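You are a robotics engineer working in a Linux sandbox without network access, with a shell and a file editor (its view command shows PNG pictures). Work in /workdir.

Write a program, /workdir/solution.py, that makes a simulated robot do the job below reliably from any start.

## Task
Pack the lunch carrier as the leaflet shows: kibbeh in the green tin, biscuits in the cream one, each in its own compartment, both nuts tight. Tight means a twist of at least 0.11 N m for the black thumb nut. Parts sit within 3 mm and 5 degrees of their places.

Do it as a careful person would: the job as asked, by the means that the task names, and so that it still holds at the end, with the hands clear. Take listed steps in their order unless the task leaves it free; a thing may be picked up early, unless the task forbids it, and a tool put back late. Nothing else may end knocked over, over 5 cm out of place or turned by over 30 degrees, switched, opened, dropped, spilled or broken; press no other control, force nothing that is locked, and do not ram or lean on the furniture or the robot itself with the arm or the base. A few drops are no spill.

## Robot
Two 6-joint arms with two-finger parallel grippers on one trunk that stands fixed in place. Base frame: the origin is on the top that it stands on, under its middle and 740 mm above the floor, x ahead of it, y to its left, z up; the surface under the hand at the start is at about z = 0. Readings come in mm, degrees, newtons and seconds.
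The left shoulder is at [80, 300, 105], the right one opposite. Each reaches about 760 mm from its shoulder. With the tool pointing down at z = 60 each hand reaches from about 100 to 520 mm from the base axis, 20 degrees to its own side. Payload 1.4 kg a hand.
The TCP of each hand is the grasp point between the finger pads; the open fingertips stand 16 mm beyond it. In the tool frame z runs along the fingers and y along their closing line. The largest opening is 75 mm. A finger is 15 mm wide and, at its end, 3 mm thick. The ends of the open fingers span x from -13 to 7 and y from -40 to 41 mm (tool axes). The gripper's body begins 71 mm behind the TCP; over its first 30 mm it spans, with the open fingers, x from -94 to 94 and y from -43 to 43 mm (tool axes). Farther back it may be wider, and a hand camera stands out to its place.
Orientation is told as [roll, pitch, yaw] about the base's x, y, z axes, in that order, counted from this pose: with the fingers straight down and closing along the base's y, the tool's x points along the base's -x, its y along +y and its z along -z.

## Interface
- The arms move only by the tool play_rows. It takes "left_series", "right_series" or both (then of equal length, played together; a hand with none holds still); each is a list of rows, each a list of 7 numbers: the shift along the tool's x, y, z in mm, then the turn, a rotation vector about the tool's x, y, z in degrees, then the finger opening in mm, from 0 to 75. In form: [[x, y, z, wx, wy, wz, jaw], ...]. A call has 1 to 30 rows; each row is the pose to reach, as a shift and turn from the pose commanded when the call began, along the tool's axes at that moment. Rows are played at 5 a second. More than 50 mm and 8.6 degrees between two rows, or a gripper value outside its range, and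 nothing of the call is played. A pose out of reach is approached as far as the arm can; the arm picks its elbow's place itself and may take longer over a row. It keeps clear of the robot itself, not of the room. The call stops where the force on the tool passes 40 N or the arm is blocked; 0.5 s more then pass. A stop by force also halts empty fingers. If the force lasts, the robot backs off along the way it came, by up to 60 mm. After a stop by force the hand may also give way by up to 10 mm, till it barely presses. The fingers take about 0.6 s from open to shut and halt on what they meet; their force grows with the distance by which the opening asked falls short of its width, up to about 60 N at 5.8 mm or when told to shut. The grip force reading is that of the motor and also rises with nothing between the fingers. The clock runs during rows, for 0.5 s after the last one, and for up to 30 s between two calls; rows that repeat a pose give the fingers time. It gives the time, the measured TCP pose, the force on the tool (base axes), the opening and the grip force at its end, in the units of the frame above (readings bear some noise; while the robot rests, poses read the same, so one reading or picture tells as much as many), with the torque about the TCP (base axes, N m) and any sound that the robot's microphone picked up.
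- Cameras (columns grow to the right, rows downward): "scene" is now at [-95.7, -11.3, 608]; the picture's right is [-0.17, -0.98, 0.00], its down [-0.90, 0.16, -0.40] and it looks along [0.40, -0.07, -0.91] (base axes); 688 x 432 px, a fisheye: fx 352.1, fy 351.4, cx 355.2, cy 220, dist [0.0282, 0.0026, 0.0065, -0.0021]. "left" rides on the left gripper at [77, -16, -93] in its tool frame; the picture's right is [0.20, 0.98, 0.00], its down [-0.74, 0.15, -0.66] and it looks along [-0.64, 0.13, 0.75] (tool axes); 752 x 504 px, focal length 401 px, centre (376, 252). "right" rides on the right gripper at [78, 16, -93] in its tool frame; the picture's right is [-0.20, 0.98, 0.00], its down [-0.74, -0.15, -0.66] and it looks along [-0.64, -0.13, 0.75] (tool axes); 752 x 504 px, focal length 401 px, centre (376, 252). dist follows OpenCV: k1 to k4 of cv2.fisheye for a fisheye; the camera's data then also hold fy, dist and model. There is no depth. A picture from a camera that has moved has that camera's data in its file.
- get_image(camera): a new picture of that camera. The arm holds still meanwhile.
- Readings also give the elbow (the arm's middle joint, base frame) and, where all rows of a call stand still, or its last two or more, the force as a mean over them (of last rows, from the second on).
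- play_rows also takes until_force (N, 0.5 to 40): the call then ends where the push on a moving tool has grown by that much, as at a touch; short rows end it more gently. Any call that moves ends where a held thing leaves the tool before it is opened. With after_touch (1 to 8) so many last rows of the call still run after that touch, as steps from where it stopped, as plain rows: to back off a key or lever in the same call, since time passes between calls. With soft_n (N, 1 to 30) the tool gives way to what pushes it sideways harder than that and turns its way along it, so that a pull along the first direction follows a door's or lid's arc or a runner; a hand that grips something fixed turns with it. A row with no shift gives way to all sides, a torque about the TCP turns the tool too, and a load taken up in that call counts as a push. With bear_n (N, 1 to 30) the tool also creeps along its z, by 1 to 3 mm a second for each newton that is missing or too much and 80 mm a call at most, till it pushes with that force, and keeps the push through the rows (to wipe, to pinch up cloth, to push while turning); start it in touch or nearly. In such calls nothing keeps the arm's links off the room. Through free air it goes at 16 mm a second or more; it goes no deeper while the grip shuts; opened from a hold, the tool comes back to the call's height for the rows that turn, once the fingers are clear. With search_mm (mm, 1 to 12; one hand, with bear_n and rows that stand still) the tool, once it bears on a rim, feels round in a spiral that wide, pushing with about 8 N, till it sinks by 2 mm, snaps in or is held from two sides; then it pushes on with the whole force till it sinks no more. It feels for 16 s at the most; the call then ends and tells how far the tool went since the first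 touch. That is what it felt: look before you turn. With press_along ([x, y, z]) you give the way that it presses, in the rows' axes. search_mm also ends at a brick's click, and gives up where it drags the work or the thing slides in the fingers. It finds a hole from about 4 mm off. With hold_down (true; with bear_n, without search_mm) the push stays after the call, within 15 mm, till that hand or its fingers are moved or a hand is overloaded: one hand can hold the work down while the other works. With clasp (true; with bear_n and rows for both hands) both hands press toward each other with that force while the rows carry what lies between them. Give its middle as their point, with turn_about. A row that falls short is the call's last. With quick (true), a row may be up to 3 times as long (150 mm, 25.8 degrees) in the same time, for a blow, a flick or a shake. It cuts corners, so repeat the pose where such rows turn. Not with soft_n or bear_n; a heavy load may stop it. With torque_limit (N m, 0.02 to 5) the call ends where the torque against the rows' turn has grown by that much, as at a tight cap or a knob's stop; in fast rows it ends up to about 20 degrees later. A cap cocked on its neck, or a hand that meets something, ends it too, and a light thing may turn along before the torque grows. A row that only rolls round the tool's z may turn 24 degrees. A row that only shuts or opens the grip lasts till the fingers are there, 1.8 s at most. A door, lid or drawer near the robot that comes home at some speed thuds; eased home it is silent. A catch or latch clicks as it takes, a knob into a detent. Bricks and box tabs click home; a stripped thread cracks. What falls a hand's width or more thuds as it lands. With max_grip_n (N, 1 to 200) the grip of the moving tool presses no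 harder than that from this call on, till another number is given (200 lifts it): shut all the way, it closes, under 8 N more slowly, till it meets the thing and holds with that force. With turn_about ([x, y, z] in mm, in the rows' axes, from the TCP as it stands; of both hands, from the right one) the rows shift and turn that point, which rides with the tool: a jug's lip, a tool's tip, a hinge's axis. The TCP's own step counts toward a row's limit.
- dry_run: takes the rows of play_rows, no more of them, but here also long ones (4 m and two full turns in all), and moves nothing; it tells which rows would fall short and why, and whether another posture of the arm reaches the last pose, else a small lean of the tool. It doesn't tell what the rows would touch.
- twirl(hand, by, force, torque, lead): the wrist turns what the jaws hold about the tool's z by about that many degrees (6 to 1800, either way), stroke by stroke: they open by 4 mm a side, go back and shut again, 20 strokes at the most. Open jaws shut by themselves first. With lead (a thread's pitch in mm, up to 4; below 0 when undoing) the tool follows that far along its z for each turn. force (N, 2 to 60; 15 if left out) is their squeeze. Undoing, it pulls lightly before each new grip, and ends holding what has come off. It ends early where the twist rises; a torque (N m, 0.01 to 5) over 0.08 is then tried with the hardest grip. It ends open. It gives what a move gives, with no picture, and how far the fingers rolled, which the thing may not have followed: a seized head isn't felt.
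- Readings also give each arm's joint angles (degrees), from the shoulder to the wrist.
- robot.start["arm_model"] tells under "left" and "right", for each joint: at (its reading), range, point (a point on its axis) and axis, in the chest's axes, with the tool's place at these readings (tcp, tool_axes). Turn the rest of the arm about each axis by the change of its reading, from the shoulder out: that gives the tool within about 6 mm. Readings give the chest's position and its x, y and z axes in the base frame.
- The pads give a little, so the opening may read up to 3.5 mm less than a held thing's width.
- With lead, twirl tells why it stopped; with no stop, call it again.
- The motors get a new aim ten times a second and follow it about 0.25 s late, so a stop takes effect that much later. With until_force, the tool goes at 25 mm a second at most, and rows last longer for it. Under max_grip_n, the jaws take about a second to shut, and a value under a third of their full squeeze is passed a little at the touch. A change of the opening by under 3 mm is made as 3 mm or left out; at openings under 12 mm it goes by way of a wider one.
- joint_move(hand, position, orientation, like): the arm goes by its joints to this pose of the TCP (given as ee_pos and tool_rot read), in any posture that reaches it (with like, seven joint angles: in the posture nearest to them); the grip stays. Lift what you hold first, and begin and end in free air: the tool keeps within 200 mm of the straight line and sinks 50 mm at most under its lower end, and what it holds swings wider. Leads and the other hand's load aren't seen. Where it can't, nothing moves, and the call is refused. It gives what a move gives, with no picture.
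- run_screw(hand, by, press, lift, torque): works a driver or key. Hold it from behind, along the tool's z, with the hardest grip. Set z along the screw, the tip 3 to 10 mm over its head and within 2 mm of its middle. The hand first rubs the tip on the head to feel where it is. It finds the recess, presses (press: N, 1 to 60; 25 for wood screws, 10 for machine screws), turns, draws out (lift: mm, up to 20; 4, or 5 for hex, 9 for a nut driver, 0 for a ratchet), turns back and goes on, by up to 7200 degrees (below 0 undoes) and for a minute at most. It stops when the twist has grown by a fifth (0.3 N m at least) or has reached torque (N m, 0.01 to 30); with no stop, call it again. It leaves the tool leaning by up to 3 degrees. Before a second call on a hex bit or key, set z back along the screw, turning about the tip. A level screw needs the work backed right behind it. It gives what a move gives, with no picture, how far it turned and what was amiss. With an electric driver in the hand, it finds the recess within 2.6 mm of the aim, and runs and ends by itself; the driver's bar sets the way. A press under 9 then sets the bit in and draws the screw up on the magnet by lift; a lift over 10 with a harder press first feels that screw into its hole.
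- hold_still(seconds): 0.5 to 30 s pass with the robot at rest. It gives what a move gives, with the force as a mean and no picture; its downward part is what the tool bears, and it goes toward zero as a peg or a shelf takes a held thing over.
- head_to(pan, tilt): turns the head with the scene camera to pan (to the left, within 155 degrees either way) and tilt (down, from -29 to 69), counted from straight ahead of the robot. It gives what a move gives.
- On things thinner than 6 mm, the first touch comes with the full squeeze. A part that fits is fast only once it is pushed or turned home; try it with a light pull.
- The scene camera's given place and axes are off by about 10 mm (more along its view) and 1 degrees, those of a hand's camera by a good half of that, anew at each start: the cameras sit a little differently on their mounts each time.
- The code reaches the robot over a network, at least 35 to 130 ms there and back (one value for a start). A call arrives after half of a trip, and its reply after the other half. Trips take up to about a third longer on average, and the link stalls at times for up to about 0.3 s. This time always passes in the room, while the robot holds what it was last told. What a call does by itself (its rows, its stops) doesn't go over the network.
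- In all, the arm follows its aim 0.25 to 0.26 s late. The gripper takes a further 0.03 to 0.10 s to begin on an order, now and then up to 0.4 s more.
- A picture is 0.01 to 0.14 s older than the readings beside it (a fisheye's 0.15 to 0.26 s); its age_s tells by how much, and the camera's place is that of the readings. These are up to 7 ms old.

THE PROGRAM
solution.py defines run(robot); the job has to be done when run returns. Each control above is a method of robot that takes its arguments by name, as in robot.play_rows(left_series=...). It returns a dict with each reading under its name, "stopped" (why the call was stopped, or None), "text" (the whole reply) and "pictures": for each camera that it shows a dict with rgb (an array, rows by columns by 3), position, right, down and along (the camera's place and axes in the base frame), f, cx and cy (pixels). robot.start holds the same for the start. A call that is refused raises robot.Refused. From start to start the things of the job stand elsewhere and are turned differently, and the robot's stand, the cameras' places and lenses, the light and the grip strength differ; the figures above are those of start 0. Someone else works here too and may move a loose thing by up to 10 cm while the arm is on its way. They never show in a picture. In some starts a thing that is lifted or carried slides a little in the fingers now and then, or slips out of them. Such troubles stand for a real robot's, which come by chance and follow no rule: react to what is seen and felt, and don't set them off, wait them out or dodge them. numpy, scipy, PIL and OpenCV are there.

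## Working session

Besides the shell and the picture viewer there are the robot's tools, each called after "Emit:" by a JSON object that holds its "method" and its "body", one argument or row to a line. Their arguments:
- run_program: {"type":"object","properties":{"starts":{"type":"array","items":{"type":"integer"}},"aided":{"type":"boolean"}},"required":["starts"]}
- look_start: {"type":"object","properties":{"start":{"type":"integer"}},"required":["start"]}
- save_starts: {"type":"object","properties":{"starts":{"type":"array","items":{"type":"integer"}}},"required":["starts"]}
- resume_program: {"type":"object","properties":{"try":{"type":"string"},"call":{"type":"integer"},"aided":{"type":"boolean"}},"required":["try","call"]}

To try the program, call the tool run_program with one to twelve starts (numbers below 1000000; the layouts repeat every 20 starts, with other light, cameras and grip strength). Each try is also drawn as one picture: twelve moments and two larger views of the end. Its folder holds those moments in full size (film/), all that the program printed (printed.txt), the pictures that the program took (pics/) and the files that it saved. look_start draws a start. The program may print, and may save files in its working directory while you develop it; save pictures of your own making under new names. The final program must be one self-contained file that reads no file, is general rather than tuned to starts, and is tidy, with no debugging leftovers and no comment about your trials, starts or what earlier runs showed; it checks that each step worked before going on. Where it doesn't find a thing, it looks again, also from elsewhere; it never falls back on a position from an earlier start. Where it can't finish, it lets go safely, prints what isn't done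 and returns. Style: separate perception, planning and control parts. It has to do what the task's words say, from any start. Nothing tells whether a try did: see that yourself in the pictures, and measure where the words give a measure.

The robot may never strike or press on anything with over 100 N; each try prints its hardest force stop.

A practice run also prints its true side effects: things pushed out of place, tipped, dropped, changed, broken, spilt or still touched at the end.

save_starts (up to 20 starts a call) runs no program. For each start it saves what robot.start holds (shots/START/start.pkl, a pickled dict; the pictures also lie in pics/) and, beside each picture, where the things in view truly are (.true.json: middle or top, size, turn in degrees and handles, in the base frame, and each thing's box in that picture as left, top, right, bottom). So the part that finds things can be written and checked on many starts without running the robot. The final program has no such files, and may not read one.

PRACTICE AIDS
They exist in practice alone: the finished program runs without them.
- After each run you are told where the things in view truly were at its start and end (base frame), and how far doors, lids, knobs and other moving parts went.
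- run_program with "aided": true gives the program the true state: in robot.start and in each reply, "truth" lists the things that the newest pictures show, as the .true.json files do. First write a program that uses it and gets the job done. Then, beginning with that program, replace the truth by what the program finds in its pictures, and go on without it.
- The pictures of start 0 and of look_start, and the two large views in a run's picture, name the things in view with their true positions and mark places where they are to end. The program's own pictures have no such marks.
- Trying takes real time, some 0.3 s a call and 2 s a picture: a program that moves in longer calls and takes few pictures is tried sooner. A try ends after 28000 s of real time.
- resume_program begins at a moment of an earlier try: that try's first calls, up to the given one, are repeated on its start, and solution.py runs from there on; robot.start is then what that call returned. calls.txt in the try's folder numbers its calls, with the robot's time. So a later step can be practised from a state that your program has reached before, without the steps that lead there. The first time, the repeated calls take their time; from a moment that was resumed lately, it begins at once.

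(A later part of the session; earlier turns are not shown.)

```bash
cd /workdir; cat src/a_geometry.py src/b_models.py
```

```text
"""Packs the lunch carrier: two filled tins, lid, handle and two tight thumb nuts.

Lengths are in mm and angles in degrees. A pose is a 4x4 matrix in the robot's base frame.
A part's own frame has its origin in the middle of its underside and its x along the posts' line.
"""
import collections
import contextlib
import copy
import functools
import itertools
import types
from dataclasses import dataclass

import cv2
import numpy as np
from scipy.linalg import block_diag
from scipy.optimize import least_squares
from scipy.spatial import ConvexHull

# ======================================================================================
# Geometry
# ======================================================================================

UP = np.array([0.0, 0.0, 1.0])
TOOL_DOWN = np.diag([-1.0, 1.0, -1.0])
SIDES = ("left", "right")


def rotation(vector):
    """Rotation matrix of a rotation vector."""
    return cv2.Rodrigues(np.radians(np.asarray(vector, float)))[0]


def rotation_vector(matrix):
    return np.degrees(cv2.Rodrigues(np.ascontiguousarray(matrix))[0].ravel())


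def about_x(angle):
    return rotation([angle, 0, 0])


def about_y(angle):
    return rotation([0, angle, 0])


def about_z(angle):
    return rotation([0, 0, angle])


def pose_of(turn=None, place=(0, 0, 0)):
    pose = np.eye(4)
    if turn is not None:
        pose[:3, :3] = turn
    pose[:3, 3] = place
    return pose


def shift(x=0.0, y=0.0, z=0.0):
    return pose_of(place=(x, y, z))


def twist(step):
    """Pose of a shift (first three numbers) and a rotation vector (last three)."""
    return pose_of(rotation(step[3:6]), step[:3])


def untwist(pose):
    return np.concatenate([pose[:3, 3], rotation_vector(pose[:3, :3])])


def inverse(pose):
    return pose_of(pose[:3, :3].T, -pose[:3, :3].T @ pose[:3, 3])


def apply(pose, points):
    return np.asarray(points, float) @ pose[:3, :3].T + pose[:3, 3]


def length(vectors):
    return np.linalg.norm(vectors, axis=-1)


def unit(vectors):
    return vectors / (length(vectors)[..., None] + 1e-12)


def wrap(angle, period=360.0):
    return (angle + period / 2) % period - period / 2


def bearing(vector):
    return float(np.degrees(np.arctan2(vector[1], vector[0])))


def yaw_of(pose):
    return bearing(pose[:3, 0])


def tilt_of(pose):
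    return float(np.degrees(np.arccos(np.clip(pose[2, 2], -1, 1))))


def upright(place, yaw=0.0):
    return pose_of(about_z(yaw), place)


def turned_about(pose, point, vector):
    """The pose after a rotation about a point, both given in the base frame."""
    turn = rotation(vector)
    return pose_of(turn, point - turn @ point) @ pose


def gap_between(first, second):
    """Distance and angle between two poses."""
    step = untwist(inverse(first) @ second)
    return length(step[:3]), length(step[3:])


def apart(first, second, distance, angle):
    """Whether two poses differ by more than a distance or an angle."""
    return bool(np.any(np.array(gap_between(first, second)) > (distance, angle)))


def blend(first, second, share):
    """The pose a share of the straight way from one pose to another."""
    return first @ twist(share * untwist(inverse(first) @ second))


def tool_turn(yaw, pitch=0.0, roll=0.0):
    """Tool orientation: fingers down, leaned away from the hand camera by pitch, turned by yaw."""
    return about_z(yaw) @ about_y(-pitch) @ about_x(roll) @ TOOL_DOWN


class Kinematics:
    """One arm's chain: turntable, three joints in a plane, a sideways wrist joint and the roll."""

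    UPPER_ARM, FOREARM, WRIST_LINK, ELBOW_BEND, SHOULDER_OFFSET = 264.0, 252.3, 74.0, 13.76, 20.0
    WRIST_TO_TCP = np.array([44.0, 0.0, 166.2])
    LOW = np.array([-148.0, -88.0, 24.0, -88.0, 2.0, -118.0])
    HIGH = np.array([173.0, 118.0, 175.0, 88.0, 178.0, 118.0])

    def __init__(self, side):
        self.sign = 1 if side == "left" else -1
        self.base = np.array([60.0, 300.0 * self.sign, 105.0])

    def joint_places(self, joints):
        """Shoulder, elbow, forearm's end and wrist centre."""
        slopes = np.radians(np.cumsum(joints[1:4]) - [0, self.ELBOW_BEND, 0])
        links = np.array([self.UPPER_ARM, self.FOREARM, self.WRIST_LINK])
        out = self.SHOULDER_OFFSET + np.concatenate([[0], np.cumsum(links * np.sin(slopes))])
        up = np.concatenate([[0], np.cumsum(links * np.cos(slopes))])
        azimuth = np.radians(-self.sign * joints[0])
        return self.base + np.stack([out * np.cos(azimuth), out * np.sin(azimuth), up], 1)

    def forward(self, joints):
        turn = (about_z(-self.sign * joints[0]) @ about_y(np.sum(joints[1:4]) - 180)
                @ about_x(self.sign * (joints[4] - 90)) @ about_z(self.sign * joints[5]) @ TOOL_DOWN)
        return pose_of(turn, self.joint_places(joints)[3] + turn @ self.WRIST_TO_TCP)

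    def solve(self, pose):
        """Joint angles for a tool pose, or None if it is too far; the limits are not checked."""
        wrist = pose[:3, 3] - pose[:3, :3] @ self.WRIST_TO_TCP - self.base
        azimuth = bearing(wrist)
        local = about_z(-azimuth) @ pose[:3, :3]
        sideways = np.degrees(np.arcsin(np.clip(local[1, 2], -1, 1)))
        slope = np.degrees(np.arctan2(local[0, 2], local[2, 2])) % 360
        out = np.hypot(*wrist[:2]) - self.SHOULDER_OFFSET - self.WRIST_LINK * np.sin(np.radians(slope))
        up = wrist[2] - self.WRIST_LINK * np.cos(np.radians(slope))
        cosine = ((out ** 2 + up ** 2 - self.UPPER_ARM ** 2 - self.FOREARM ** 2)
                  / (2 * self.UPPER_ARM * self.FOREARM))
        if abs(cosine) > 1:
            return None
        bend = np.arccos(cosine)
        shoulder = np.degrees(np.arctan2(out, up) - np.arctan2(self.FOREARM * np.sin(bend),
                                                               self.UPPER_ARM + self.FOREARM * cosine))
        elbow = np.degrees(bend) + self.ELBOW_BEND
        roll = bearing(((about_y(slope - 180) @ about_x(sideways)).T @ local @ TOOL_DOWN)[:, 0])
        return np.array([-self.sign * azimuth, shoulder, elbow, slope - shoulder - elbow,
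                         90 + self.sign * sideways, self.sign * roll])

    def margin(self, joints):
        """How far the nearest joint is from its limit; below zero when out of reach."""
        if joints is None:
            return -99.0
        return float(min(np.min(joints - self.LOW), np.min(self.HIGH - joints)))


def nominal_camera_mount(side):
    """Pose of a hand camera (x right, y down, z along its view) in the tool frame, as designed."""
    swing = about_z(-11.73 if side == "left" else 11.73)
    return pose_of(swing @ about_y(-41.0) @ about_z(90.0), swing @ [79.15, 0.0, -93.5])


# ======================================================================================
# Models of the things and of the robot
# ======================================================================================

def turned(profile, x=0.0):
    """Corners of a body of revolution about an upright axis, from pairs of radius and height."""
    count = max(12, int(np.pi / np.arccos(1 - 0.08 / max(radius for radius, _ in profile))))
    angles = np.arange(count) * 2 * np.pi / count
    return np.array([(x + radius * np.cos(angle), radius * np.sin(angle), z)
                     for radius, z in profile for angle in angles])


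def cylinder(radius, low, high, x=0.0):
    return turned([(radius, low), (radius, high)], x)


def box(xs, ys, zs):
    return np.array(list(itertools.product(xs, ys, zs)), float)


def rod(start, end, radius, count=12):
    """Corners of a round bar between two points."""
    across = np.linalg.svd(np.subtract(end, start)[None])[2][1:]
    angles = np.arange(count) * 2 * np.pi / count
    ring = radius * np.stack([np.cos(angles), np.sin(angles)], 1) @ across
    return np.concatenate([ring + start, ring + end])


def wire(path, radius):
    """Corners of each piece of a round wire that is bent along a path in the plane y = 0."""
    ways = unit(np.gradient(np.cumsum([np.zeros(3), *unit(np.diff(path, axis=0))], axis=0), axis=0))
    angles = np.arange(12)[:, None] * np.pi / 6
    rings = [point + radius * (np.cos(angles) * [0, 1, 0] + np.sin(angles) * np.cross(way, [0, 1, 0]))
             for point, way in zip(path, ways)]
    return [np.concatenate(pair) for pair in zip(rings, rings[1:])]


class Solid:
    """A convex body given by its corners, perhaps with a convex hollow that opens on its faces."""

    def __init__(self, corners, hollow=None):
        self.hull = ConvexHull(corners)
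        self.corners = corners
        self.planes = np.unique(self.hull.equations.round(5), axis=0)
        self.middle = (corners.min(0) + corners.max(0)) / 2
        self.radius = length(corners - self.middle).max()
        self.hollow = None if hollow is None else Solid(hollow)

    def distance(self, points):
        """How far points are outside, or at least that far; below zero inside."""
        outside = (points @ self.planes[:, :3].T + self.planes[:, 3]).max(-1)
        return outside if self.hollow is None else np.maximum(outside, -self.hollow.distance(points))

    def passage(self, eye, rays, grow):
        """The shares of each ray at which it enters and leaves the body."""
        rates = rays @ self.planes[:, :3].T
        shares = (grow - self.planes[:, :3] @ eye - self.planes[:, 3]) / np.where(rates == 0, 1e-9, rates)
        return np.where(rates < 0, shares, 0).max(1), np.where(rates >= 0, shares, 1).min(1)

    def hides(self, eye, rays, grow):
        enters, leaves = self.passage(eye, rays, grow)
        hidden = enters < leaves
        if self.hollow is not None:
            first, last = self.hollow.passage(eye, rays, 0.3 + abs(grow))
            hidden &= (first > enters) | (last < leaves)
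        return hidden

    def ridges(self):
        """Each edge as its two ends and the outward normals of the two faces that meet there."""
        found = []
        for body in filter(None, (self, self.hollow)):
            faces, corners = body.hull.equations, body.hull.simplices
            flush = np.abs(faces[:, None] - self.planes).max(2).min(1) < 1e-3
            normals = np.where(flush[:, None], 1, -1) * faces[:, :3]
            for first, slot in itertools.product(range(len(faces)), range(3)):
                second = body.hull.neighbors[first, slot]
                if first < second and normals[first] @ normals[second] < 0.9999:
                    found.append([*body.corners[np.delete(corners[first], slot)], normals[first], normals[second]])
        return np.array(found)


class Shape:
    """A union of solids, with points along its edges for matching pictures and for keeping clear."""

    SPACING = 4.0

    def __init__(self, *solids):
        self.solids = [solid if isinstance(solid, Solid) else Solid(solid) for solid in solids]
        self.corners = np.concatenate([solid.corners for solid in self.solids])
        self.middle = (self.corners.min(0) + self.corners.max(0)) / 2
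        self.radius = length(self.corners - self.middle).max()

    def edges(self):
        """Rows of a point, the stretch of edge it stands for and the two normals there."""
        kept = []
        for solid in self.solids:
            rows = np.array([[start + (index + 0.5) / count * (end - start), (end - start) / count, first, second]
                             for start, end, first, second in solid.ridges()
                             for count in [int(np.ceil(length(end - start) / self.SPACING))]
                             for index in range(count)])
            for other in self.solids:
                if other is not solid:
                    probes = rows[:, :1] + 0.3 * rows[:, 2:] - 0.1 * rows[:, :1:-1]
                    rows = rows[other.distance(probes).min(1) > 0]
            kept.append(rows)
        return np.concatenate(kept)

    def cloud(self):
        """Surface points about 3 mm apart."""
        points = np.concatenate([self.edges[:, 0], self.corners])
        return points[np.unique(np.round(points / 3.5), axis=0, return_index=True)[1]]

    def edges_seen_from(self, eye):
        """Points and stretches of the edges that face an eye, and which of them are outlines."""
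        points, stretches, normals = self.edges[:, 0], self.edges[:, 1], self.edges[:, 2:]
        facing = (np.einsum("nfi,ni->nf", normals, eye - points) > 0).sum(1)
        sharp = (normals[:, 0] * normals[:, 1]).sum(1) < 0.5
        seen = (facing == 1) | (sharp & (facing == 2))
        return points[seen], stretches[seen], facing[seen] == 1

    def hides(self, eye, points, grow):
        """Which points the shape, grown by a margin, hides from an eye."""
        rays = points - eye
        directions = unit(rays)
        hidden = np.zeros(len(points), bool)
        for solid in self.solids:
            offset = solid.middle - eye
            near = offset @ offset - (directions @ offset) ** 2 < (solid.radius + 2 * abs(grow)) ** 2
            near &= ~hidden
            if near.any():
                hidden[near] = solid.hides(eye, rays[near], grow)
        return hidden

    def distance(self, points):
        """How far each point is from the shape, at least."""
        return np.min([solid.distance(points) for solid in self.solids], 0)

    def clearance(self, pose, points, enough=30.0):
        """How far the shape, at a pose, keeps from all these points; no more than enough."""
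        local = (points - pose[:3, 3]) @ pose[:3, :3]
        local = local[np.all((local > self.corners.min(0) - enough) & (local < self.corners.max(0) + enough), 1)]
        return float(self.distance(local).min(initial=enough))

    def lowest(self, pose):
        return float((self.corners @ pose[2, :3]).min() + pose[2, 3])


POST_X, POST_TOP, LID_TOP, NUT_SEAT, THREAD_START = 78.0, 112.0, 92.0, 97.7, 103.9
BOARD_HEIGHT = 8.0
ENDS = (1, -1)


def frame_shape():
    return Shape(cylinder(63, 0, 8), box((-88, 88), (-11, 11), (0, 8)),
                 *[turned([(3, 8), (3, POST_TOP - 0.8), (2.2, POST_TOP)], end * POST_X) for end in ENDS])


def tin_shape():
    return Shape(Solid(cylinder(60, 0, 40), cylinder(57, 4, 40)),
                 box((-57, 57), (-1.5, 1.5), (4, 13.5)), box((-1.5, 1.5), (-57, 57), (4, 13.5)),
                 *[Solid(cylinder(9, 22, 34, end * POST_X), cylinder(4, 22, 34, end * POST_X)) for end in ENDS],
                 *[box((end * 59, end * 71), (-6, 6), (24, 32)) for end in ENDS])


def lid_shape():
    return Shape(cylinder(55, 0, 6), cylinder(60.3, 6, 10), cylinder(7.5, 10, 20), cylinder(10.8, 20, 28))


def handle_shape():
    grip = turned([(radius, end * half) for radius, half in ((6.5, 23), (7.55, 22.55), (8, 21.5)) for end in ENDS])
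    solids = [apply(pose_of(about_y(90), (0, 0, 45.6)), grip)]
    leg = np.array([(41.8, 0, 5), (34.7, 0, 36.5), (33.3, 0, 40.3), (30.8, 0, 43.3), (27.4, 0, 45.1), (22, 0, 45.6)])
    for end in ENDS:
        solids += [Solid(cylinder(11, 0, 6, end * POST_X), cylinder(4.1, 0, 6, end * POST_X)),
                   box((end * 36.2, end * 73), (-9.4, 9.4), (0, 6)), *wire(leg * [end, 1, 1], 2.75)]
    return Shape(*solids)


def nut_shape():
    return Shape(Solid(cylinder(12.8, 7, 19), cylinder(3.3, 7, 19)), Solid(cylinder(7.4, 0, 7), cylinder(3.3, 0, 7)))


def kibbeh_shape():
    return Shape(turned([(11.5, 0), (15, 1.6), (16.4, 5), (16.9, 13), (16.4, 21), (15, 24.4), (11.5, 26)]))


def biscuit_shape():
    return Shape(turned([(15, 0), (17, 4), (17, 10), (15, 17), (10.5, 23), (5, 25.7), (1, 26)]))


FINGER_TIP = np.concatenate([box((-7, 6), (0, 2.5), [15]), box((-14, 6), (0, 4.5), [5]), box((-35, 6), (0, 9), [-18])])
FINGER_ROOT = np.concatenate([box((-35, 6), (0, 9), [-18]), box((-54, 6), (0, 18), [-39]),
                              box((-70, 6), (0, 25), [-55, -71])])
HAND_BODY = [Solid(box((-94, 94), (-43, 43), (-101, -71))), Solid(rod((-44, 0, -100), (-44, 0, -200), 42, 8)),
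             Solid(box((-40, 100), (-36, 36), (-135, -76)))]


@functools.lru_cache(maxsize=None)
def finger_shape(gap):
    return Shape(*[(piece + [0, gap / 2, 0]) * [1, end, 1] for piece in (FINGER_TIP, FINGER_ROOT) for end in ENDS])


HAND = Shape(*HAND_BODY)


def arm_shape(kinematics, joints):
    """The links of an arm, somewhat thicker than they are, in the base frame."""
    places = kinematics.joint_places(joints)
    return Shape(*[rod(start - 40 * unit(end - start), end + 45 * unit(end - start), 58, 8)
                   for start, end in zip(places, places[1:])])


MAST = Shape(turned([(54, 0), (54, 45), (49, 64), (35, 103)]), rod((0, 0, 30), (-150, 0, 570), 28, 8))
STANDS = Shape(*[piece for y in (300, -300)
                 for piece in (box((23, 97), (y - 102, y + 102), (0, 8)), rod((60, y, 0), (60, y, 105), 50, 12))])
FIXTURES = np.concatenate([MAST.cloud, STANDS.cloud])


def disc_points(radii, *heights):
    return np.array([(radius * np.cos(angle), radius * np.sin(angle), z)
                     for z in heights for radius in radii for angle in np.radians(np.arange(0, 360, 30))])


@dataclass(eq=False)
class Kind:
    """What a sort of thing looks like.

    tint is its colour against the table's wood, as logarithms of brightness, red over green and green
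    over blue; patch holds points that show this colour, and spot the radii within which and beyond
    which it is seen and not seen from above. turns are the yaws at which it looks the same, tilts the
    ways in which it may lie; contrast weighs the tints so that a small thing differs by 1 from its ground.
    """
    name: str
    count: int
    shape: Shape
    tint: tuple
    leeway: tuple
    patch: np.ndarray
    spot: tuple
    turns: tuple = tuple(range(0, 360, 15))
    tilts: tuple = (0,)
    contrast: tuple = (0, 0, 0)

    @property
    def round(self):
        return len(self.turns) > 2

    @property
    def small(self):
        return bool(self.shape.radius < 40)


FRAME = Kind("frame", 1, frame_shape(), (0.08, -0.21, -0.31), (0.3, 0.08, 0.08), disc_points((20, 45), 8), (52, 75), (0, 180))
GREEN_TIN = Kind("green tin", 1, tin_shape(), (-0.7, -1.3, 0.05), (0.6, 0.5, 0.25), disc_points((20, 45), 28), (52, 85), (0, 180))
CREAM_TIN = Kind("cream tin", 1, GREEN_TIN.shape, (0.1, -0.17, -0.02), (0.6, 0.045, 0.1), GREEN_TIN.patch, (52, 85), (0, 180))
LID = Kind("lid", 1, lid_shape(), (-0.3, -0.16, -0.24), (0.45, 0.07, 0.09), disc_points((35, 50), 9), (50, 70))
HANDLE = Kind("handle", 1, handle_shape(), (-0.05, 0.35, 0.4), (0.4, 0.2, 0.3), box((-16, -8, 0, 8, 16), (-2, 2), [46]), (7, 30), (0, 180))
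KIBBEH = Kind("kibbeh", 4, kibbeh_shape(), (-0.85, 0.4, 0.05), (0.35, 0.13, 0.2), disc_points((4, 10), 13, 5, 21), (13, 28), tilts=(0, 57, 90), contrast=(-0.5, 3, 0))
BISCUIT = Kind("biscuit", 4, biscuit_shape(), (0.6, -0.11, 0.05), (0.55, 0.15, 0.3), disc_points((4, 8), 13), (14, 26), contrast=(1.5, -7.5, 5))
NUT = Kind("nut", 2, nut_shape(), (-1.9, -0.24, -0.43), (0.55, 0.17, 0.2), disc_points((4, 7), 12), (9, 22), tuple(range(0, 360, 6)), tilts=(0, 90, 180), contrast=(-1.5, 0, 0))
FOOD = (KIBBEH, BISCUIT)
KINDS = (FRAME, GREEN_TIN, CREAM_TIN, LID, HANDLE, KIBBEH, BISCUIT, NUT)


@dataclass(eq=False)
class Thing:
    """A thing with its pose and the doubt about that; it is sure once a hand camera has seen it.

    views are the last pictures from which it was judged how the thing lies.
    """
    kind: Kind
    pose: np.ndarray
    doubt: np.ndarray = None
    sure: bool = False
    views: tuple = ()

    @property
    def shape(self):
        return self.kind.shape

    @property
    def middle(self):
        return apply(self.pose, self.shape.middle)

    @property
    def bottom(self):
        return self.shape.lowest(self.pose)

    @property
    def top(self):
        return float(apply(self.pose, self.shape.corners)[:, 2].max())

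    @property
    def standing(self):
        return tilt_of(self.pose) < 35
```

```bash
cd /workdir; cat src/c_vision.py
```

```text
# ======================================================================================
# Perception: pictures, and fitting shapes to their edges
# ======================================================================================

def tint_of(colours):
    """Logarithms of brightness, of red over green and of green over blue."""
    logs = np.log(colours + 4)
    return np.stack([logs[..., 1], logs[..., 0] - logs[..., 1], logs[..., 1] - logs[..., 2]], -1)


class Picture:
    """One camera picture, its pose, and the parts of the robot that stand in its view."""

    DIRECTIONS = 8

    def __init__(self, shot, pose=None, blockers=()):
        self.rgb = np.asarray(shot["rgb"], np.float32)
        self.focus = np.array([shot["f"], shot.get("fy", shot["f"])])
        self.centre = np.array([shot["cx"], shot["cy"]])
        self.distortion = shot["dist"] if shot.get("model") == "fisheye" else None
        self.close = self.distortion is None
        if pose is None:
            pose = pose_of(np.array([shot["right"], shot["down"], shot["along"]]).T, shot["position"])
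        self.pose = pose
        self.blockers = list(blockers)
        self.size = np.array(self.rgb.shape[1::-1])
        self.tones = cv2.GaussianBlur(np.sqrt(self.rgb * 255), (0, 0), 0.7)

    @property
    def eye(self):
        return self.pose[:3, 3]

    def yellowness(self):
        """The same picture with tones in which flutes and shadows hardly show."""
        twin = copy.copy(self)
        tints = tint_of(cv2.GaussianBlur(self.rgb, (0, 0), 0.9) + 8)
        twin.tones = tints @ np.float32([[12, 0], [-190, 0], [125, 30]])
        twin.__dict__.pop("edge_maps", None)
        return twin

    def project(self, points):
        local = (points - self.eye) @ self.pose[:3, :3]
        if self.distortion is None:
            return self.centre + self.focus * local[..., :2] / np.maximum(local[..., 2:], 1.0)
        angle = np.arctan2(length(local[..., :2]), local[..., 2])
        angle = angle * np.polyval([*self.distortion[::-1], 1.0], angle ** 2)
        return self.centre + self.focus * unit(local[..., :2]) * angle[..., None]

    def contains(self, pixels, border=3):
        return np.all((pixels > border) & (pixels < self.size - 1 - border), axis=-1)

    def shows(self, points, things=()):
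        """Which points lie in the picture and are hidden neither by the robot nor by these things."""
        shown = self.contains(self.project(points))
        for shape, pose, grow in ([(shape, pose, 1.0) for shape, pose in self.blockers]
                                  + [(thing.shape, thing.pose, -0.3) for thing in things]):
            back = inverse(pose)
            shown[shown] = ~shape.hides(apply(back, self.eye), apply(back, points[shown]), grow)
        return shown

    def sample(self, image, pixels):
        """An image's values at a two-dimensional array of pixel positions."""
        return cv2.remap(image, pixels.astype(np.float32), None, cv2.INTER_LINEAR, borderMode=cv2.BORDER_REPLICATE)

    def edge_maps(self):
        """For each direction, how clearly an edge runs across it near each pixel, less the usual."""
        across, down = (cv2.Sobel(self.tones, cv2.CV_32F, *order) / 8 for order in ((1, 0), (0, 1)))
        xx, xy, yy = (cv2.GaussianBlur(product.sum(2), (0, 0), 1.0)
                      for product in (across * across, across * down, down * down))
        maps = []
        for angle in np.arange(self.DIRECTIONS) * np.pi / self.DIRECTIONS:
            cosine, sine = float(np.cos(angle)), float(np.sin(angle))
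            energy = np.clip(xx * cosine ** 2 + 2 * xy * cosine * sine + yy * sine ** 2, 0, xx + yy)
            clarity = np.maximum(np.sqrt(energy) - 1.3 * np.sqrt(xx + yy - energy), 0) / (np.sqrt(energy) + 4)
            maps.append(cv2.GaussianBlur(clarity, (0, 0), 1.3) - 0.6 * cv2.blur(clarity, (21, 21)))
        return np.array(maps)

    def nearest_edges(self, pixels, normals, reach):
        """Offset along each normal to the likeliest edge within reach, and that edge's strength."""
        offsets = np.arange(-reach - 2, reach + 3)
        line = pixels[:, None] + offsets[:, None] * normals[:, None]
        sideways = normals[:, None, ::-1] * [1, -1]
        tones = sum(self.sample(self.tones, line + step * sideways) for step in (-1.2, 0, 1.2)) / 3
        slopes = length(tones[:, 2:] - tones[:, :-2]) / 2
        before, here, after = slopes[:, :-2], slopes[:, 1:-1], slopes[:, 2:]
        strengths = np.where((here > before) & (here >= after), here, 0)
        offsets = offsets[2:-2] + 0.5 * (before - after) / np.minimum(before - 2 * here + after, -1e-6) * (strengths > 0)
        best = np.argmax(strengths / (strengths + 8) * np.exp(-1.2 * (offsets / reach) ** 2), 1)
        return offsets[np.arange(len(best)), best], strengths[np.arange(len(best)), best]


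class Outline:
    """The edge points of some things that a picture should show."""

    def __init__(self, picture, things, others=()):
        found = []
        for number, thing in enumerate(things):
            points, stretches, outer = thing.shape.edges_seen_from(apply(inverse(thing.pose), picture.eye))
            found.append((apply(thing.pose, points), stretches @ thing.pose[:3, :3].T, outer,
                          np.full(len(points), number)))
        points, stretches, outer, owners = (np.concatenate(column) for column in zip(*found))
        shown = picture.shows(points, [*things, *others])
        self.points, self.outer, self.owners = points[shown], outer[shown], owners[shown]
        self.pixels = picture.project(self.points)
        runs = picture.project(self.points + stretches[shown]) - self.pixels
        self.normals = unit(runs)[:, ::-1] * [1, -1]
        self.weights = np.minimum(length(runs) / 8, 1) * np.where(self.outer, 1.0, 0.6)


def lever(arm):
    """How a shift and turn about a point moves something at an offset from that point."""
    matrix = np.eye(6)
    matrix[:3, 3:] = np.radians(np.cross(np.eye(3), arm).T)
    return matrix


def nudged(pose, step):
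    """A pose after a shift and a turn about its own origin, both along the base's axes."""
    return pose_of(rotation(step[3:]) @ pose[:3, :3], pose[:3, 3] + step[:3])


def nudge_between(first, second):
    return np.concatenate([second[:3, 3] - first[:3, 3], rotation_vector(second[:3, :3] @ first[:3, :3].T)])


def doubt_of(sizes, axes=np.eye(3)):
    """Covariance of a pose from the standard deviations of its shifts and turns along some axes."""
    frame = np.kron(np.eye(2), axes)
    return frame @ np.diag(np.square(sizes)) @ frame.T


def joint_doubt(things, common, plays):
    """The doubt about a group that moves as its first member does, and whose others have some play besides."""
    levers = np.vstack([lever(thing.pose[:3, 3] - things[0].pose[:3, 3]) for thing in things])
    return levers @ common @ levers.T + block_diag(np.zeros((6, 6)), *plays)


def search(picture, things, doubt, others=()):
    """Moves a rigid group, within the doubt about its first member, to where the edges fit best."""
    starts = [thing.pose for thing in things]
    origin = starts[0][:3, 3]
    radius = things[0].shape.radius
    distance = length(origin - picture.eye)
    step = 2.5 * distance / picture.focus[0]
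    view = np.roll(np.linalg.svd((origin - picture.eye)[None])[2], -1, 0).T
    spread = np.linalg.cholesky(view.T @ doubt[:3, :3] @ view)
    strides = [step, step, step * distance / radius] / np.diag(spread)
    grid = np.array(list(itertools.product(*[np.arange(-(2.7 // s), 2.7 // s + 1) * s for s in strides])))
    grid = grid[length(grid) < 2.8]
    shifts = (grid @ spread.T @ view.T).astype(np.float32)
    turn_step = min(np.degrees(step / radius), 15.0)
    turn_count = min(2.5 * np.sqrt(doubt[5, 5]), 180) // turn_step
    best_score, best_poses = -np.inf, starts
    for angle in np.arange(-turn_count, turn_count + 1) * turn_step:
        for thing, start in zip(things, starts):
            thing.pose = turned_about(start, origin, [0, 0, angle])
        outline = Outline(picture, things, others)
        if outline.weights.sum() < 3:
            continue
        picks = np.searchsorted(np.cumsum(outline.weights), np.linspace(0.01, 0.99, 120) * outline.weights.sum())
        bins = np.round(np.arctan2(*outline.normals[picks].T[::-1]) * picture.DIRECTIONS / np.pi).astype(int)
        pixels = picture.project(outline.points[picks] + shifts[:, None]).round().astype(int).clip(0, picture.size - 1)
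        scores = picture.edge_maps[bins % picture.DIRECTIONS, pixels[..., 1], pixels[..., 0]].mean(1)
        scores -= 0.004 * (length(grid) ** 2 + angle ** 2 / doubt[5, 5])
        if scores.max() > best_score:
            best_score = scores.max()
            best_poses = [shift(*shifts[scores.argmax()]) @ thing.pose for thing in things]
    for thing, pose in zip(things, best_poses):
        thing.pose = pose


@dataclass
class Fit:
    """How well fitted things match a picture, and what the picture tells about their poses."""
    match: np.ndarray
    evidence: np.ndarray
    information: np.ndarray
    doubt: np.ndarray

    @property
    def overall(self):
        return float(self.match @ self.evidence / max(self.evidence.sum(), 1e-6))

    @property
    def support(self):
        """Grows with each edge that is found and falls with each that is not; hidden ones count for nothing."""
        return float((self.match - 0.4) @ self.evidence)


def refine(picture, things, expected, doubt, others=(), reaches=(5, 4, 3, 2, 2)):
    """Adjusts the things' poses to nearby edges, weighed against the expected poses and their doubt."""
    count = len(things)
    stiffness = np.linalg.inv(doubt)
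    result = Fit(np.zeros(count), np.zeros(count), np.zeros_like(doubt), doubt)
    for reach in reaches:
        outline = Outline(picture, things, others)
        if len(outline.points) < 8:
            break
        offsets, strengths = picture.nearest_edges(outline.pixels, outline.normals, reach)
        pulls = np.stack([((picture.project(outline.points + 0.1 * axis) - outline.pixels) * outline.normals).sum(1)
                          for axis in np.eye(3)], 1) / 0.1
        arms = outline.points - np.array([thing.pose[:3, 3] for thing in things])[outline.owners]
        slopes = np.zeros((len(pulls), count, 6))
        slopes[np.arange(len(pulls)), outline.owners] = np.hstack([pulls, np.radians(np.cross(arms, pulls))])
        slopes = slopes.reshape(len(pulls), -1)
        strayed = np.concatenate([nudge_between(pose, thing.pose) for pose, thing in zip(expected, things)])
        clear = np.clip(strengths / 2.5 - 0.4, 0, 1)
        step = np.zeros(6 * count)
        for _ in range(5):
            weights = outline.weights * clear / (1 + ((offsets - slopes @ step) / (0.3 * reach)) ** 2) / 0.6 ** 2
            information = slopes.T @ (slopes * weights[:, None])
            step = np.linalg.solve(information + stiffness, slopes.T @ (weights * offsets) - stiffness @ strayed)
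        for thing, part in zip(things, step.reshape(-1, 6)):
            thing.pose = nudged(thing.pose, part)
        agreed = clear * np.exp(-0.5 * ((offsets - slopes @ step) / 0.9) ** 2)
        evidence = np.bincount(outline.owners, outline.weights, count)
        match = np.bincount(outline.owners, outline.weights * agreed, count) / np.maximum(evidence, 1e-6)
        result = Fit(match, evidence, information, np.linalg.inv(information + stiffness))
    return result


def fit(picture, things, doubt, others=()):
    """Fits a group of things, whose poses have this joint doubt."""
    if things[0].kind is BISCUIT:
        picture = picture.yellowness
    expected = [thing.pose for thing in things]
    search(picture, things, doubt[:6, :6], others)
    return refine(picture, things, expected, doubt, others)
```

```bash
cd /workdir; cat src/d_survey.py
```

```text
# ======================================================================================
# Perception: finding things on the table
# ======================================================================================

def wood_among(tints):
    """The wood's tint in one picture's light."""
    warm = (tints[:, 1] > 0.08) & (tints[:, 1] < 0.35) & (tints[:, 2] > 0.2)
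    return np.median(tints[warm], 0).astype(np.float32) if warm.sum() > 50 else np.float32([4.9, 0.19, 0.36])


def likeness(kind, colours, wood, shadow=0.0):
    """How like the kind's colour some colours are, if they may be darker by a shadow."""
    errors = tint_of(colours) - wood - kind.tint
    errors[..., 0] += np.clip(-errors[..., 0], 0, shadow)
    return np.exp(-0.5 * length(errors / kind.leeway) ** 2)


def disc(radius):
    cells = np.arange(-int(radius / Overhead.CELL), int(radius / Overhead.CELL) + 1) * Overhead.CELL
    return (np.hypot(*np.meshgrid(cells, cells)) <= radius).astype(np.uint8)


class Overhead:
    """A picture redrawn as a map of the table: rows run along x, columns along y."""

    CELL = 3.0
    PLACES = np.stack(np.meshgrid(np.arange(-130, 640, CELL), np.arange(-690, 690, CELL), indexing="ij"), -1)

    def __init__(self, picture):
        self.picture = picture
        self.seen = self.shown(12)
        self.seen &= length(self.points(0) - picture.eye) < 4.0 * picture.eye[2]
        tints = tint_of(self.colours(0))
        self.wood = wood_among(tints[self.seen])
        self.tints = cv2.blur(tints - self.wood, (2, 2))
        bleached = np.clip(self.tints[..., :1], 0, 0.6) * [0.15, -0.12, -0.12]
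        self.wooden = self.seen & np.all(np.abs(self.tints - bleached) < [0.75, 0.14, 0.15], -1)

    def points(self, height):
        return np.dstack([self.PLACES, np.full(self.PLACES.shape[:2], height)])

    def shown(self, height, things=()):
        return self.picture.shows(self.points(height).reshape(-1, 3), things).reshape(self.PLACES.shape[:2])

    def colours(self, height):
        return self.picture.sample(self.picture.rgb, self.picture.project(self.points(height)))

    def mean_over(self, values, kernel):
        """The mean of the values that are in view, under a kernel around each cell."""
        kernel = kernel.astype(np.float32)
        total, area = (cv2.filter2D((layer * self.seen).astype(np.float32), -1, kernel) for layer in (values, 1.0))
        return total / np.maximum(area, 0.4 * kernel.sum())

    def candidates(self, kind):
        """Places where the kind's colour stands out amid wood, the clearest first."""
        colours = self.colours(kind.patch[0, 2] + 4)
        alike = likeness(kind, colours, self.wood)
        if kind.small:
            ground = cv2.medianBlur(colours.astype(np.uint8), 27).astype(np.float32)
            alike *= np.clip((tint_of(colours) - tint_of(ground)) @ kind.contrast, 0, 1)
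        inner, outer = kind.spot
        ring = disc(outer + 12)
        ring -= np.pad(disc(outer), (len(ring) - len(disc(outer))) // 2)
        scores = self.mean_over(alike, disc(inner)) - self.mean_over(alike, ring)
        scores *= np.clip(self.mean_over(self.wooden, ring) / 0.55, 0, 1) ** 2 * self.seen
        peaks = (scores > 0.1) & (scores >= cv2.dilate(scores, disc(outer)))
        order = np.argsort(-scores[peaks])
        return list(zip(self.PLACES[peaks][order], scores[peaks][order]))

    def boards(self):
        """Where the wood is the paler one of the boards."""
        paleness = cv2.GaussianBlur(self.tints @ np.float32([0.15, -1, -0.5]), (0, 0), 1.5)
        values = paleness[self.wooden & (self.PLACES[..., 0] > 100)]
        split = values.mean()
        for _ in range(8):
            split = (np.median(values[values < split]) + np.median(values[values >= split])) / 2
        return paleness > split


def has_its_colour(picture, thing):
    """Whether a good part of a thing has its kind's colour; the rest may lie in deep shade."""
    points = apply(thing.pose, thing.kind.patch)
    points = points[picture.shows(points)]
    if len(points) == 0:
        return True
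    colours = picture.sample(picture.rgb, picture.project(points)[None])[0]
    wood = wood_among(tint_of(picture.rgb[::6, ::6].reshape(-1, 3)))
    return np.percentile(likeness(thing.kind, colours, wood, 1.0 if picture.close else 0.0), 72) > 0.004


def share_in_view(picture, thing, others=()):
    return picture.shows(apply(thing.pose, thing.shape.cloud[::4]), others).mean()


def resting(kind, middle, tilt=0.0, yaw=0.0, ground=4.0):
    """A thing of this kind that lies with its middle above a point."""
    thing = Thing(kind, pose_of(about_z(yaw) @ about_y(tilt)))
    thing.pose = shift(middle[0] - thing.middle[0], middle[1] - thing.middle[1], ground - thing.bottom) @ thing.pose
    return thing


def level(thing):
    """Takes a thing that seems all but upright as upright."""
    if tilt_of(thing.pose) < (8 if thing.kind.small else 2):
        thing.pose = upright(thing.middle - about_z(yaw_of(thing.pose)) @ thing.shape.middle, yaw_of(thing.pose))


def fit_swung(picture, thing, doubt, pivot, axis, angles, others=()):
    """Fits a thing from starts that are swung by each of some angles, till one fits very well; keeps the best."""
    start, found = thing.pose, []
    for angle in angles:
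        thing.pose = turned_about(start, pivot, angle * axis)
        result = fit(picture, [thing], doubt, others=others)
        found.append((result.overall - 0.01 * np.sqrt(abs(angle)), result, thing.pose))
        if result.overall > 0.76 or (abs(angle) > 10 and max(option[0] for option in found) > 0.5):
            break
    _, result, thing.pose = max(found, key=lambda option: option[0])
    return result


def refit(picture, thing, doubt, others):
    """The match and the fitted copy of one thing; a handle is hard to place end-on, and a tin's dividers form a cross."""
    found = Thing(thing.kind, thing.pose)
    angles = (0, 2, -2, 4, -4) if thing.kind is HANDLE and picture.close else (0,)
    result = fit_swung(picture, found, doubt, thing.middle, thing.pose[:3, 1], angles, others)
    if thing.shape is GREEN_TIN.shape:
        twin = Thing(thing.kind, found.pose @ upright((0, 0, 0), 90))
        rival = refine(picture, [twin], [twin.pose], doubt, others)
        if rival.support > result.support + 5 * thing.sure:
            found, result = twin, rival
    found.doubt = result.doubt
    return result.overall * (result.evidence[0] > 3), found


def identify(picture, kind, middle, spread, tilt=0, ground=4.0, others=()):
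    """The match and the fit of a kind that lies with a tilt about a place; spread is that place's covariance."""
    doubt = doubt_of([0, 0, 0, 2, 2, 72.0 if 0 < tilt < 180 else 1.0 if kind.round else 36.0])
    doubt[:3, :3] = spread
    return refit(picture, resting(kind, middle, tilt, ground=ground), doubt, others)


@dataclass(eq=False)
class Seat:
    """A part's place in the frame's axes, the height at which it begins to go in, and who sits there."""
    kind: Kind
    pose: np.ndarray
    entry: float
    thing: Thing = None

    def has_entered(self, local):
        """Whether a part with this pose in the frame's axes has each of its eyes round a post."""
        spots = np.outer(ENDS, [0 if self.kind.round else POST_X, 0, 0])
        eyes, posts = apply(local, spots), apply(self.pose, spots * np.sign(local[0, 0]))
        return bool(np.all(eyes[:, 2] < self.entry - 3.5) and np.all(length((eyes - posts)[:, :2]) < 5))


class Carrier:
    """The frame with the parts that have been put on it; each has some play, as shifts and turns, in its seat."""

    PLAY = {GREEN_TIN: (0.6, 0.6, 0.2, 0.15, 0.15, 0.4), CREAM_TIN: (0.6, 0.6, 0.3, 0.2, 0.2, 0.4),
            KIBBEH: (2, 2, 1, 2, 2, 1), BISCUIT: (2, 2, 1, 2, 2, 1), LID: (1.1, 1.1, 0.7, 0.5, 0.5, 1),
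            HANDLE: (0.7, 0.7, 1.2, 4, 0.6, 0.5), NUT: (0.3, 0.3, 0.7, 1, 1, 1)}

    def __init__(self, frame):
        self.frame = frame
        quarters = list(itertools.product((23, -23), (23, -23)))
        self.seats = [Seat(GREEN_TIN, shift(z=8), 90), *[Seat(KIBBEH, shift(x, y, 12), 48) for x, y in quarters],
                      Seat(CREAM_TIN, shift(z=48), 90), *[Seat(BISCUIT, shift(x, y, 52), 88) for x, y in quarters],
                      Seat(LID, shift(z=82), 88), Seat(HANDLE, shift(z=LID_TOP), POST_TOP),
                      *[Seat(NUT, shift(end * POST_X, 0, THREAD_START), POST_TOP) for end in ENDS]]
        self.doubt = None
        self.loosen()

    @property
    def things(self):
        return [self.frame] + [seat.thing for seat in self.seats if seat.thing]

    def free_seats(self, kind):
        return [seat for seat in self.seats if seat.kind is kind and not seat.thing]

    def spread(self, common, share=1.0):
        """The joint doubt from one about the whole stack and from a share of each part's play."""
        return joint_doubt(self.things, common, [doubt_of(share * np.array(self.PLAY[thing.kind]), self.frame.pose[:3, :3])
                                                 for thing in self.things[1:]])

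    def arrange(self, doubt):
        """Takes all parts to be in the middle of their seats, on a frame that has this doubt."""
        for seat in self.seats:
            if seat.thing:
                seat.thing.pose = self.frame.pose @ seat.pose
        self.doubt = self.spread(doubt)

    def loosen(self, spread=3.0, swing=1.5):
        """Forgets the fine measurements, which hold only for the posture in which they were taken."""
        self.frame.pose = upright(self.frame.pose[:3, 3] * [1, 1, 0], yaw_of(self.frame.pose))
        self.arrange(doubt_of([spread, spread, 1.5, 0.5, 0.5, swing]))

    def allow_swing(self, point, angle):
        """Minds that the stack may have turned round a point by about this angle."""
        arm = lever(self.frame.pose[:3, 3] - point)
        self.doubt = self.doubt + self.spread(arm @ doubt_of([1, 1, 0, 0, 0, angle]) @ arm.T, 0.0)

    def measure(self, picture, others=(), least=0.35):
        """Fits the whole stack, and gives the fit if it is there."""
        before = [thing.pose for thing in self.things]
        result = fit(picture, self.things, self.doubt + self.spread(STEP_DOUBT, 0.2), others)
        if result.overall < least:
            for thing, pose in zip(self.things, before):
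                thing.pose = pose
            return None
        self.doubt = result.doubt
        return result

    def relocate(self, picture):
        """Finds the stack anew, where it was or else up to a hand's width from there."""
        for spread in (5, 45):
            self.loosen(spread, 14)
            if self.measure(picture, least=0.5):
                break
        self.loosen()

    def local(self, pose):
        return inverse(self.frame.pose) @ pose

    def admit(self, picture, seat, thing):
        """Counts a thing as packed if a picture shows it well in a seat, and tells whether it does."""
        seat.thing = thing
        number = self.things.index(thing)
        self.arrange(self.doubt[:6, :6])
        part = slice(6 * number, 6 * number + 6)
        self.doubt[part, part] += doubt_of([0, 0, 2, 0, 0, 0] if seat.entry == POST_TOP else [3, 3, 3, 2, 2, 1])
        result = self.measure(picture)
        seen = result and result.match[number] > (0.33 if thing.kind in FOOD else 0.45)
        seat.thing = None
        accepted = bool(seen) and self.accept(seat, thing)
        self.loosen()
        return accepted

    def accept(self, seat, thing):
        """Counts a thing as packed if its pose is that of a seat, and tells whether it is."""
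        local = self.local(thing.pose)
        error = local[:3, 3] - seat.pose[:3, 3]
        food = thing.kind in FOOD
        if (length(error[:2]) > (9 if food else 3.5) or error[2] > (4 if food or seat.entry == POST_TOP else 2.5)
                or tilt_of(local) > 20 or not (thing.kind.round or abs(wrap(yaw_of(local), 180)) < 4)):
            return False
        seat.thing = thing
        if food:
            seat.pose = shift(*error[:2]) @ seat.pose
        return True


STEP_DOUBT = doubt_of([0.5, 0.5, 0.5, 0.2, 0.2, 0.2])
TRIP_DOUBT = doubt_of([4, 4, 2, 1.5, 1.5, 1.5])
ARM_DOUBT = doubt_of([4, 4, 4, 0.6, 0.6, 0.6])


class Scene:
    """What is known to be on the table."""

    def __init__(self):
        self.loose = []
        self.held = None
        self.lost = None
        self.carrier = None
        self.mistakes = []
        self.overhead = None
        self.clutter = np.zeros((0, 3))

    @property
    def things(self):
        return self.loose + ([self.held] if self.held else []) + (self.carrier.things if self.carrier else [])

    def loose_ones(self, kind):
        return [thing for thing in self.loose if thing.kind is kind]

    def lacking(self, kind):
        return kind.count - sum(thing.kind is kind for thing in self.things)

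    def near(self, place, radius, without=None):
        return [thing for thing in self.things if thing is not without
                and length(thing.middle[:2] - place[:2]) < radius + thing.shape.radius]

    def taken(self, place, margin):
        """Whether a known thing stands at this place."""
        column = np.array([(*place[:2], z) for z in (8, 14, 20, 30, 50)])
        return any(thing.shape.distance(apply(inverse(thing.pose), column)).min() < margin
                   for thing in self.near(place, margin))

    def discover(self, picture, overhead=None):
        """Adds the things that a picture shows; one seen from close by takes the place of one that is not sure."""
        overhead = overhead or Overhead(picture)
        for kind in KINDS:
            unsure = [thing for thing in self.loose_ones(kind) if picture.close and not thing.sure]
            if self.lacking(kind) + len(unsure) <= 0:
                continue
            found = []
            for place, score in overhead.candidates(kind)[:kind.count + 4]:
                if self.taken(place, 6) or min(length(place - (60, y)) for y in (300, -300)) > 585:
                    continue
                ray = np.append(place, 16) - picture.eye
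                spread = np.diag([4.5, 4.5, 1.5]) ** 2 + 16 * np.outer(ray, ray) / ray[2] ** 2
                match, thing = identify(picture, kind, place, spread, others=self.near(place, 120))
                errors = sum(other is kind and length(where - thing.middle) < 25 for other, where in self.mistakes)
                if match > 0.45 and has_its_colour(picture, thing) and share_in_view(picture, thing) > 0.6:
                    found.append((score * match ** 2 * 0.3 ** errors, thing))
            for merit, thing in sorted(found, key=lambda pair: -pair[0]):
                if merit < 0.06 or self.taken(thing.middle, 8):
                    continue
                if self.lacking(kind) <= 0 and unsure and merit > 0.25 and length(thing.middle - picture.eye) < 250:
                    unsure.sort(key=lambda other: -length(other.middle - thing.middle))
                    self.loose.remove(unsure.pop())
                if self.lacking(kind) > 0:
                    self.add(thing)

    def discover_on_carrier(self, picture, kind):
        """Adds a thing of this kind that lies on the carrier; one that sits well counts as packed."""
        carrier = self.carrier
        seats = carrier.free_seats(kind)
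        places = [seat.pose[:2, 3] for seat in seats] + list(itertools.product((-35, 0, 35), repeat=2)) * kind.small
        found = [identify(picture, kind, apply(carrier.frame.pose, [*place, 0]), np.diag([9, 9, 7]) ** 2, tilt,
                          min(seats[0].pose[2, 3], LID_TOP) + 5, carrier.things) for place in places for tilt in kind.tilts]
        for match, thing in sorted(found, key=lambda pair: -pair[0] - 0.06 * pair[1].standing):
            known = any(other.kind is kind and length(other.middle - thing.middle) < 22 for other in self.things)
            if match > 0.45 and not known and has_its_colour(picture, thing):
                thing.sure = True
                if not any(carrier.accept(seat, thing) for seat in seats):
                    self.loose.append(thing)
                return

    def add(self, thing):
        if thing.kind is FRAME:
            self.carrier = Carrier(thing)
        else:
            self.loose.append(thing)

    def dismiss(self, thing):
        """Forgets a loose thing, and trusts its like less in that place."""
        self.mistakes.append((thing.kind, thing.middle))
        self.loose.remove(thing)

    def take(self, thing):
        self.loose.remove(thing)
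        self.held, thing.views = thing, ()

    def follow_held(self, picture, tool):
        """Measures the held thing, which may have slid or swung between the pads; False if it is not there."""
        held = self.held
        angles = (0,) if held.kind in FOOD else (0, 2, -2, 4, -4, 7, -7, *np.outer(np.arange(12, 90, 8), ENDS).ravel())
        return fit_swung(picture, held, self.slack(tool), apply(tool, [0, 0, 5]), tool[:3, 1], angles).overall > 0.3

    def slack(self, tool):
        """The doubt about the held thing: it may slide and swing between the pads, and the handle may roll there."""
        held = self.held
        arm = lever(held.pose[:3, 3] - tool[:3, 3])
        if held.kind is HANDLE:
            return arm @ doubt_of([3, 0.5, 3, 2.5, 3, 0.3], held.pose[:3, :3]) @ arm.T
        return arm @ doubt_of([3, 0.7, 3, 1.5, 0.3 if held.kind in FOOD else 3, 1.5], tool[:3, :3]) @ arm.T

    def cross_check(self, picture, tool):
        """Corrects the held part and the carrier by the other hand's picture; False if that does not show them.

        What both seem to be off by is put down to that hand's place.
        """
        carrier, held = self.carrier, self.held
        things = [*carrier.things, held]
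        expected = [thing.pose for thing in things]
        unseen = carrier.spread(doubt_of([2, 0, 1.5, 0, 0, 3], carrier.frame.pose[:3, :3]), 0.0)
        doubt = block_diag(carrier.doubt + unseen, self.slack(tool))
        total = doubt + joint_doubt(things, ARM_DOUBT, [np.zeros((6, 6))] * len(carrier.things))
        fit(picture, carrier.things, total[:-6, :-6], [held])
        held.pose = shift(*(carrier.frame.pose - expected[0])[:3, 3]) @ held.pose
        fit_swung(picture, held, self.slack(tool) + 9 * STEP_DOUBT, held.middle, held.pose[:3, 1], (0, 3, -3, 6, -6), carrier.things)
        result = refine(picture, things, expected, total, reaches=(3, 2, 2))
        seen = min(result.overall, result.match[-1]) > 0.4
        share = seen * doubt @ np.linalg.inv(total)
        steps = share @ np.concatenate([nudge_between(pose, thing.pose) for pose, thing in zip(expected, things)])
        for thing, pose, step in zip(things, expected, steps.reshape(-1, 6)):
            thing.pose = nudged(pose, step)
        carrier.doubt = (doubt - share @ (total - result.doubt) @ share.T)[:-6, :-6]
        return seen

    def follow(self, picture, thing, slack=TRIP_DOUBT):
        """Measures a loose thing anew; False, and nothing changed, if it is not where it was."""
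        others = self.near(thing.middle, 100, thing)
        return self.adopt(picture, thing, *refit(picture, thing, thing.doubt + slack, others))

    def examine(self, picture, thing, slack=TRIP_DOUBT):
        """Like follow, but also finds out how a small thing lies, by what fits this and its last views best."""
        others = self.near(thing.middle, 100, thing)
        match, former = refit(picture, thing, thing.doubt + slack, others)
        if not thing.kind.small or (match > 0.8 and thing.standing):
            return self.adopt(picture, thing, match, former)
        ground = thing.bottom if thing.bottom > 24 else np.clip(thing.bottom, 2, 6)
        found = [(match + 0.03, former)] + [identify(picture, thing.kind, thing.middle, np.diag([6, 6, 3]) ** 2, tilt, ground, others)
                                            for tilt in thing.kind.tilts]

        def merit(pair):
            earlier = [refit(view, pair[1], doubt_of([5, 5, 3, 2, 2, 3]), others)[0] for view in thing.views]
            return np.mean([pair[0], *earlier]) - 0.04 * (not pair[1].standing)

        best = max(found, key=merit)
        thing.views = (*thing.views[-2:], picture)
        return self.adopt(picture, thing, *best)

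    @staticmethod
    def adopt(picture, thing, match, found):
        if match < 0.48 or not has_its_colour(picture, found):
            return False
        spin = yaw_of(inverse(found.pose) @ thing.pose) * thing.kind.round
        thing.pose, thing.doubt, thing.sure = found.pose @ upright((0, 0, 0), spin), found.doubt, True
        level(thing)
        return True

    def update(self, picture, target):
        """Brings the target and its neighbours up to date; False if the target is not there."""
        there = self.examine(picture, target)
        if not there:
            self.dismiss(target)
        for thing in self.near(target.middle, 70, target):
            if (thing in self.loose and share_in_view(picture, thing, self.near(thing.middle, 100, thing)) > 0.9
                    and not self.follow(picture, thing)):
                self.loose.remove(thing)
        self.discover(picture)
        return there

    def map_clutter(self, overhead):
        """Whatever is neither wood nor a known thing stands in the way; the white leaflet leans back."""
        self.overhead = overhead
        other = (overhead.shown(0, self.things) & overhead.seen & ~overhead.wooden).astype(np.uint8)
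        other = cv2.morphologyEx(cv2.morphologyEx(other, cv2.MORPH_CLOSE, disc(4)), cv2.MORPH_OPEN, disc(24))
        ahead = (overhead.PLACES[..., 0] > 400) & (np.abs(overhead.PLACES[..., 1]) < 480)
        white = other & ahead & (overhead.tints[..., 0] > 0.25) & (overhead.tints[..., 2] < -0.2)
        count, labels, stats, _ = cv2.connectedComponentsWithStats(white.astype(np.uint8))
        heights = 55.0 * other
        if count > 1:
            leaflet = np.maximum.accumulate(labels == 1 + stats[1:, cv2.CC_STAT_AREA].argmax(), axis=0)
            heights = np.where(leaflet, 1.9 * overhead.CELL * np.cumsum(leaflet, axis=0), heights)
        points = np.dstack([overhead.PLACES, heights])[::2, ::4].reshape(-1, 3)
        self.clutter = points[points[:, 2] > 0]

    def obstacles(self, without=None):
        return np.concatenate([self.clutter, FIXTURES] + [apply(thing.pose, thing.shape.cloud) for thing in self.things
                                                          if thing is not without and thing is not self.held])

    def free_spots(self, radius, without=None):
        """Points, well apart, on the table or on a board, that have level bare wood all round."""
        overhead = self.overhead
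        places = overhead.PLACES
        bare = overhead.wooden.copy()
        if without is not None:
            bare |= length(places - without.middle[:2]) < without.shape.radius + 15
        on_board = overhead.mean_over(overhead.boards(), disc(radius + 8))
        free = (overhead.mean_over(bare, disc(radius + 8)) > 0.93) & (np.abs(on_board - 0.5) > 0.38)
        vacant = np.ones(bare.shape, np.uint8)
        cells = np.round((self.obstacles(without)[:, :2] - places[0, 0]) / overhead.CELL).astype(int)
        vacant[tuple(cells.clip(0, np.array(bare.shape) - 1).T)] = 0
        room = cv2.distanceTransform(vacant, cv2.DIST_L2, 5) * overhead.CELL
        free &= overhead.seen & (room > radius + 12) & (places[..., 0] > 80)
        spots = []
        for cell in np.argwhere(free)[np.argsort(-room[free])][::3]:
            place = places[tuple(cell)]
            if all(length(place - spot[:2]) > 45 for spot in spots):
                spots.append(np.array([*place, BOARD_HEIGHT * (on_board[tuple(cell)] > 0.5)]))
        return spots
```

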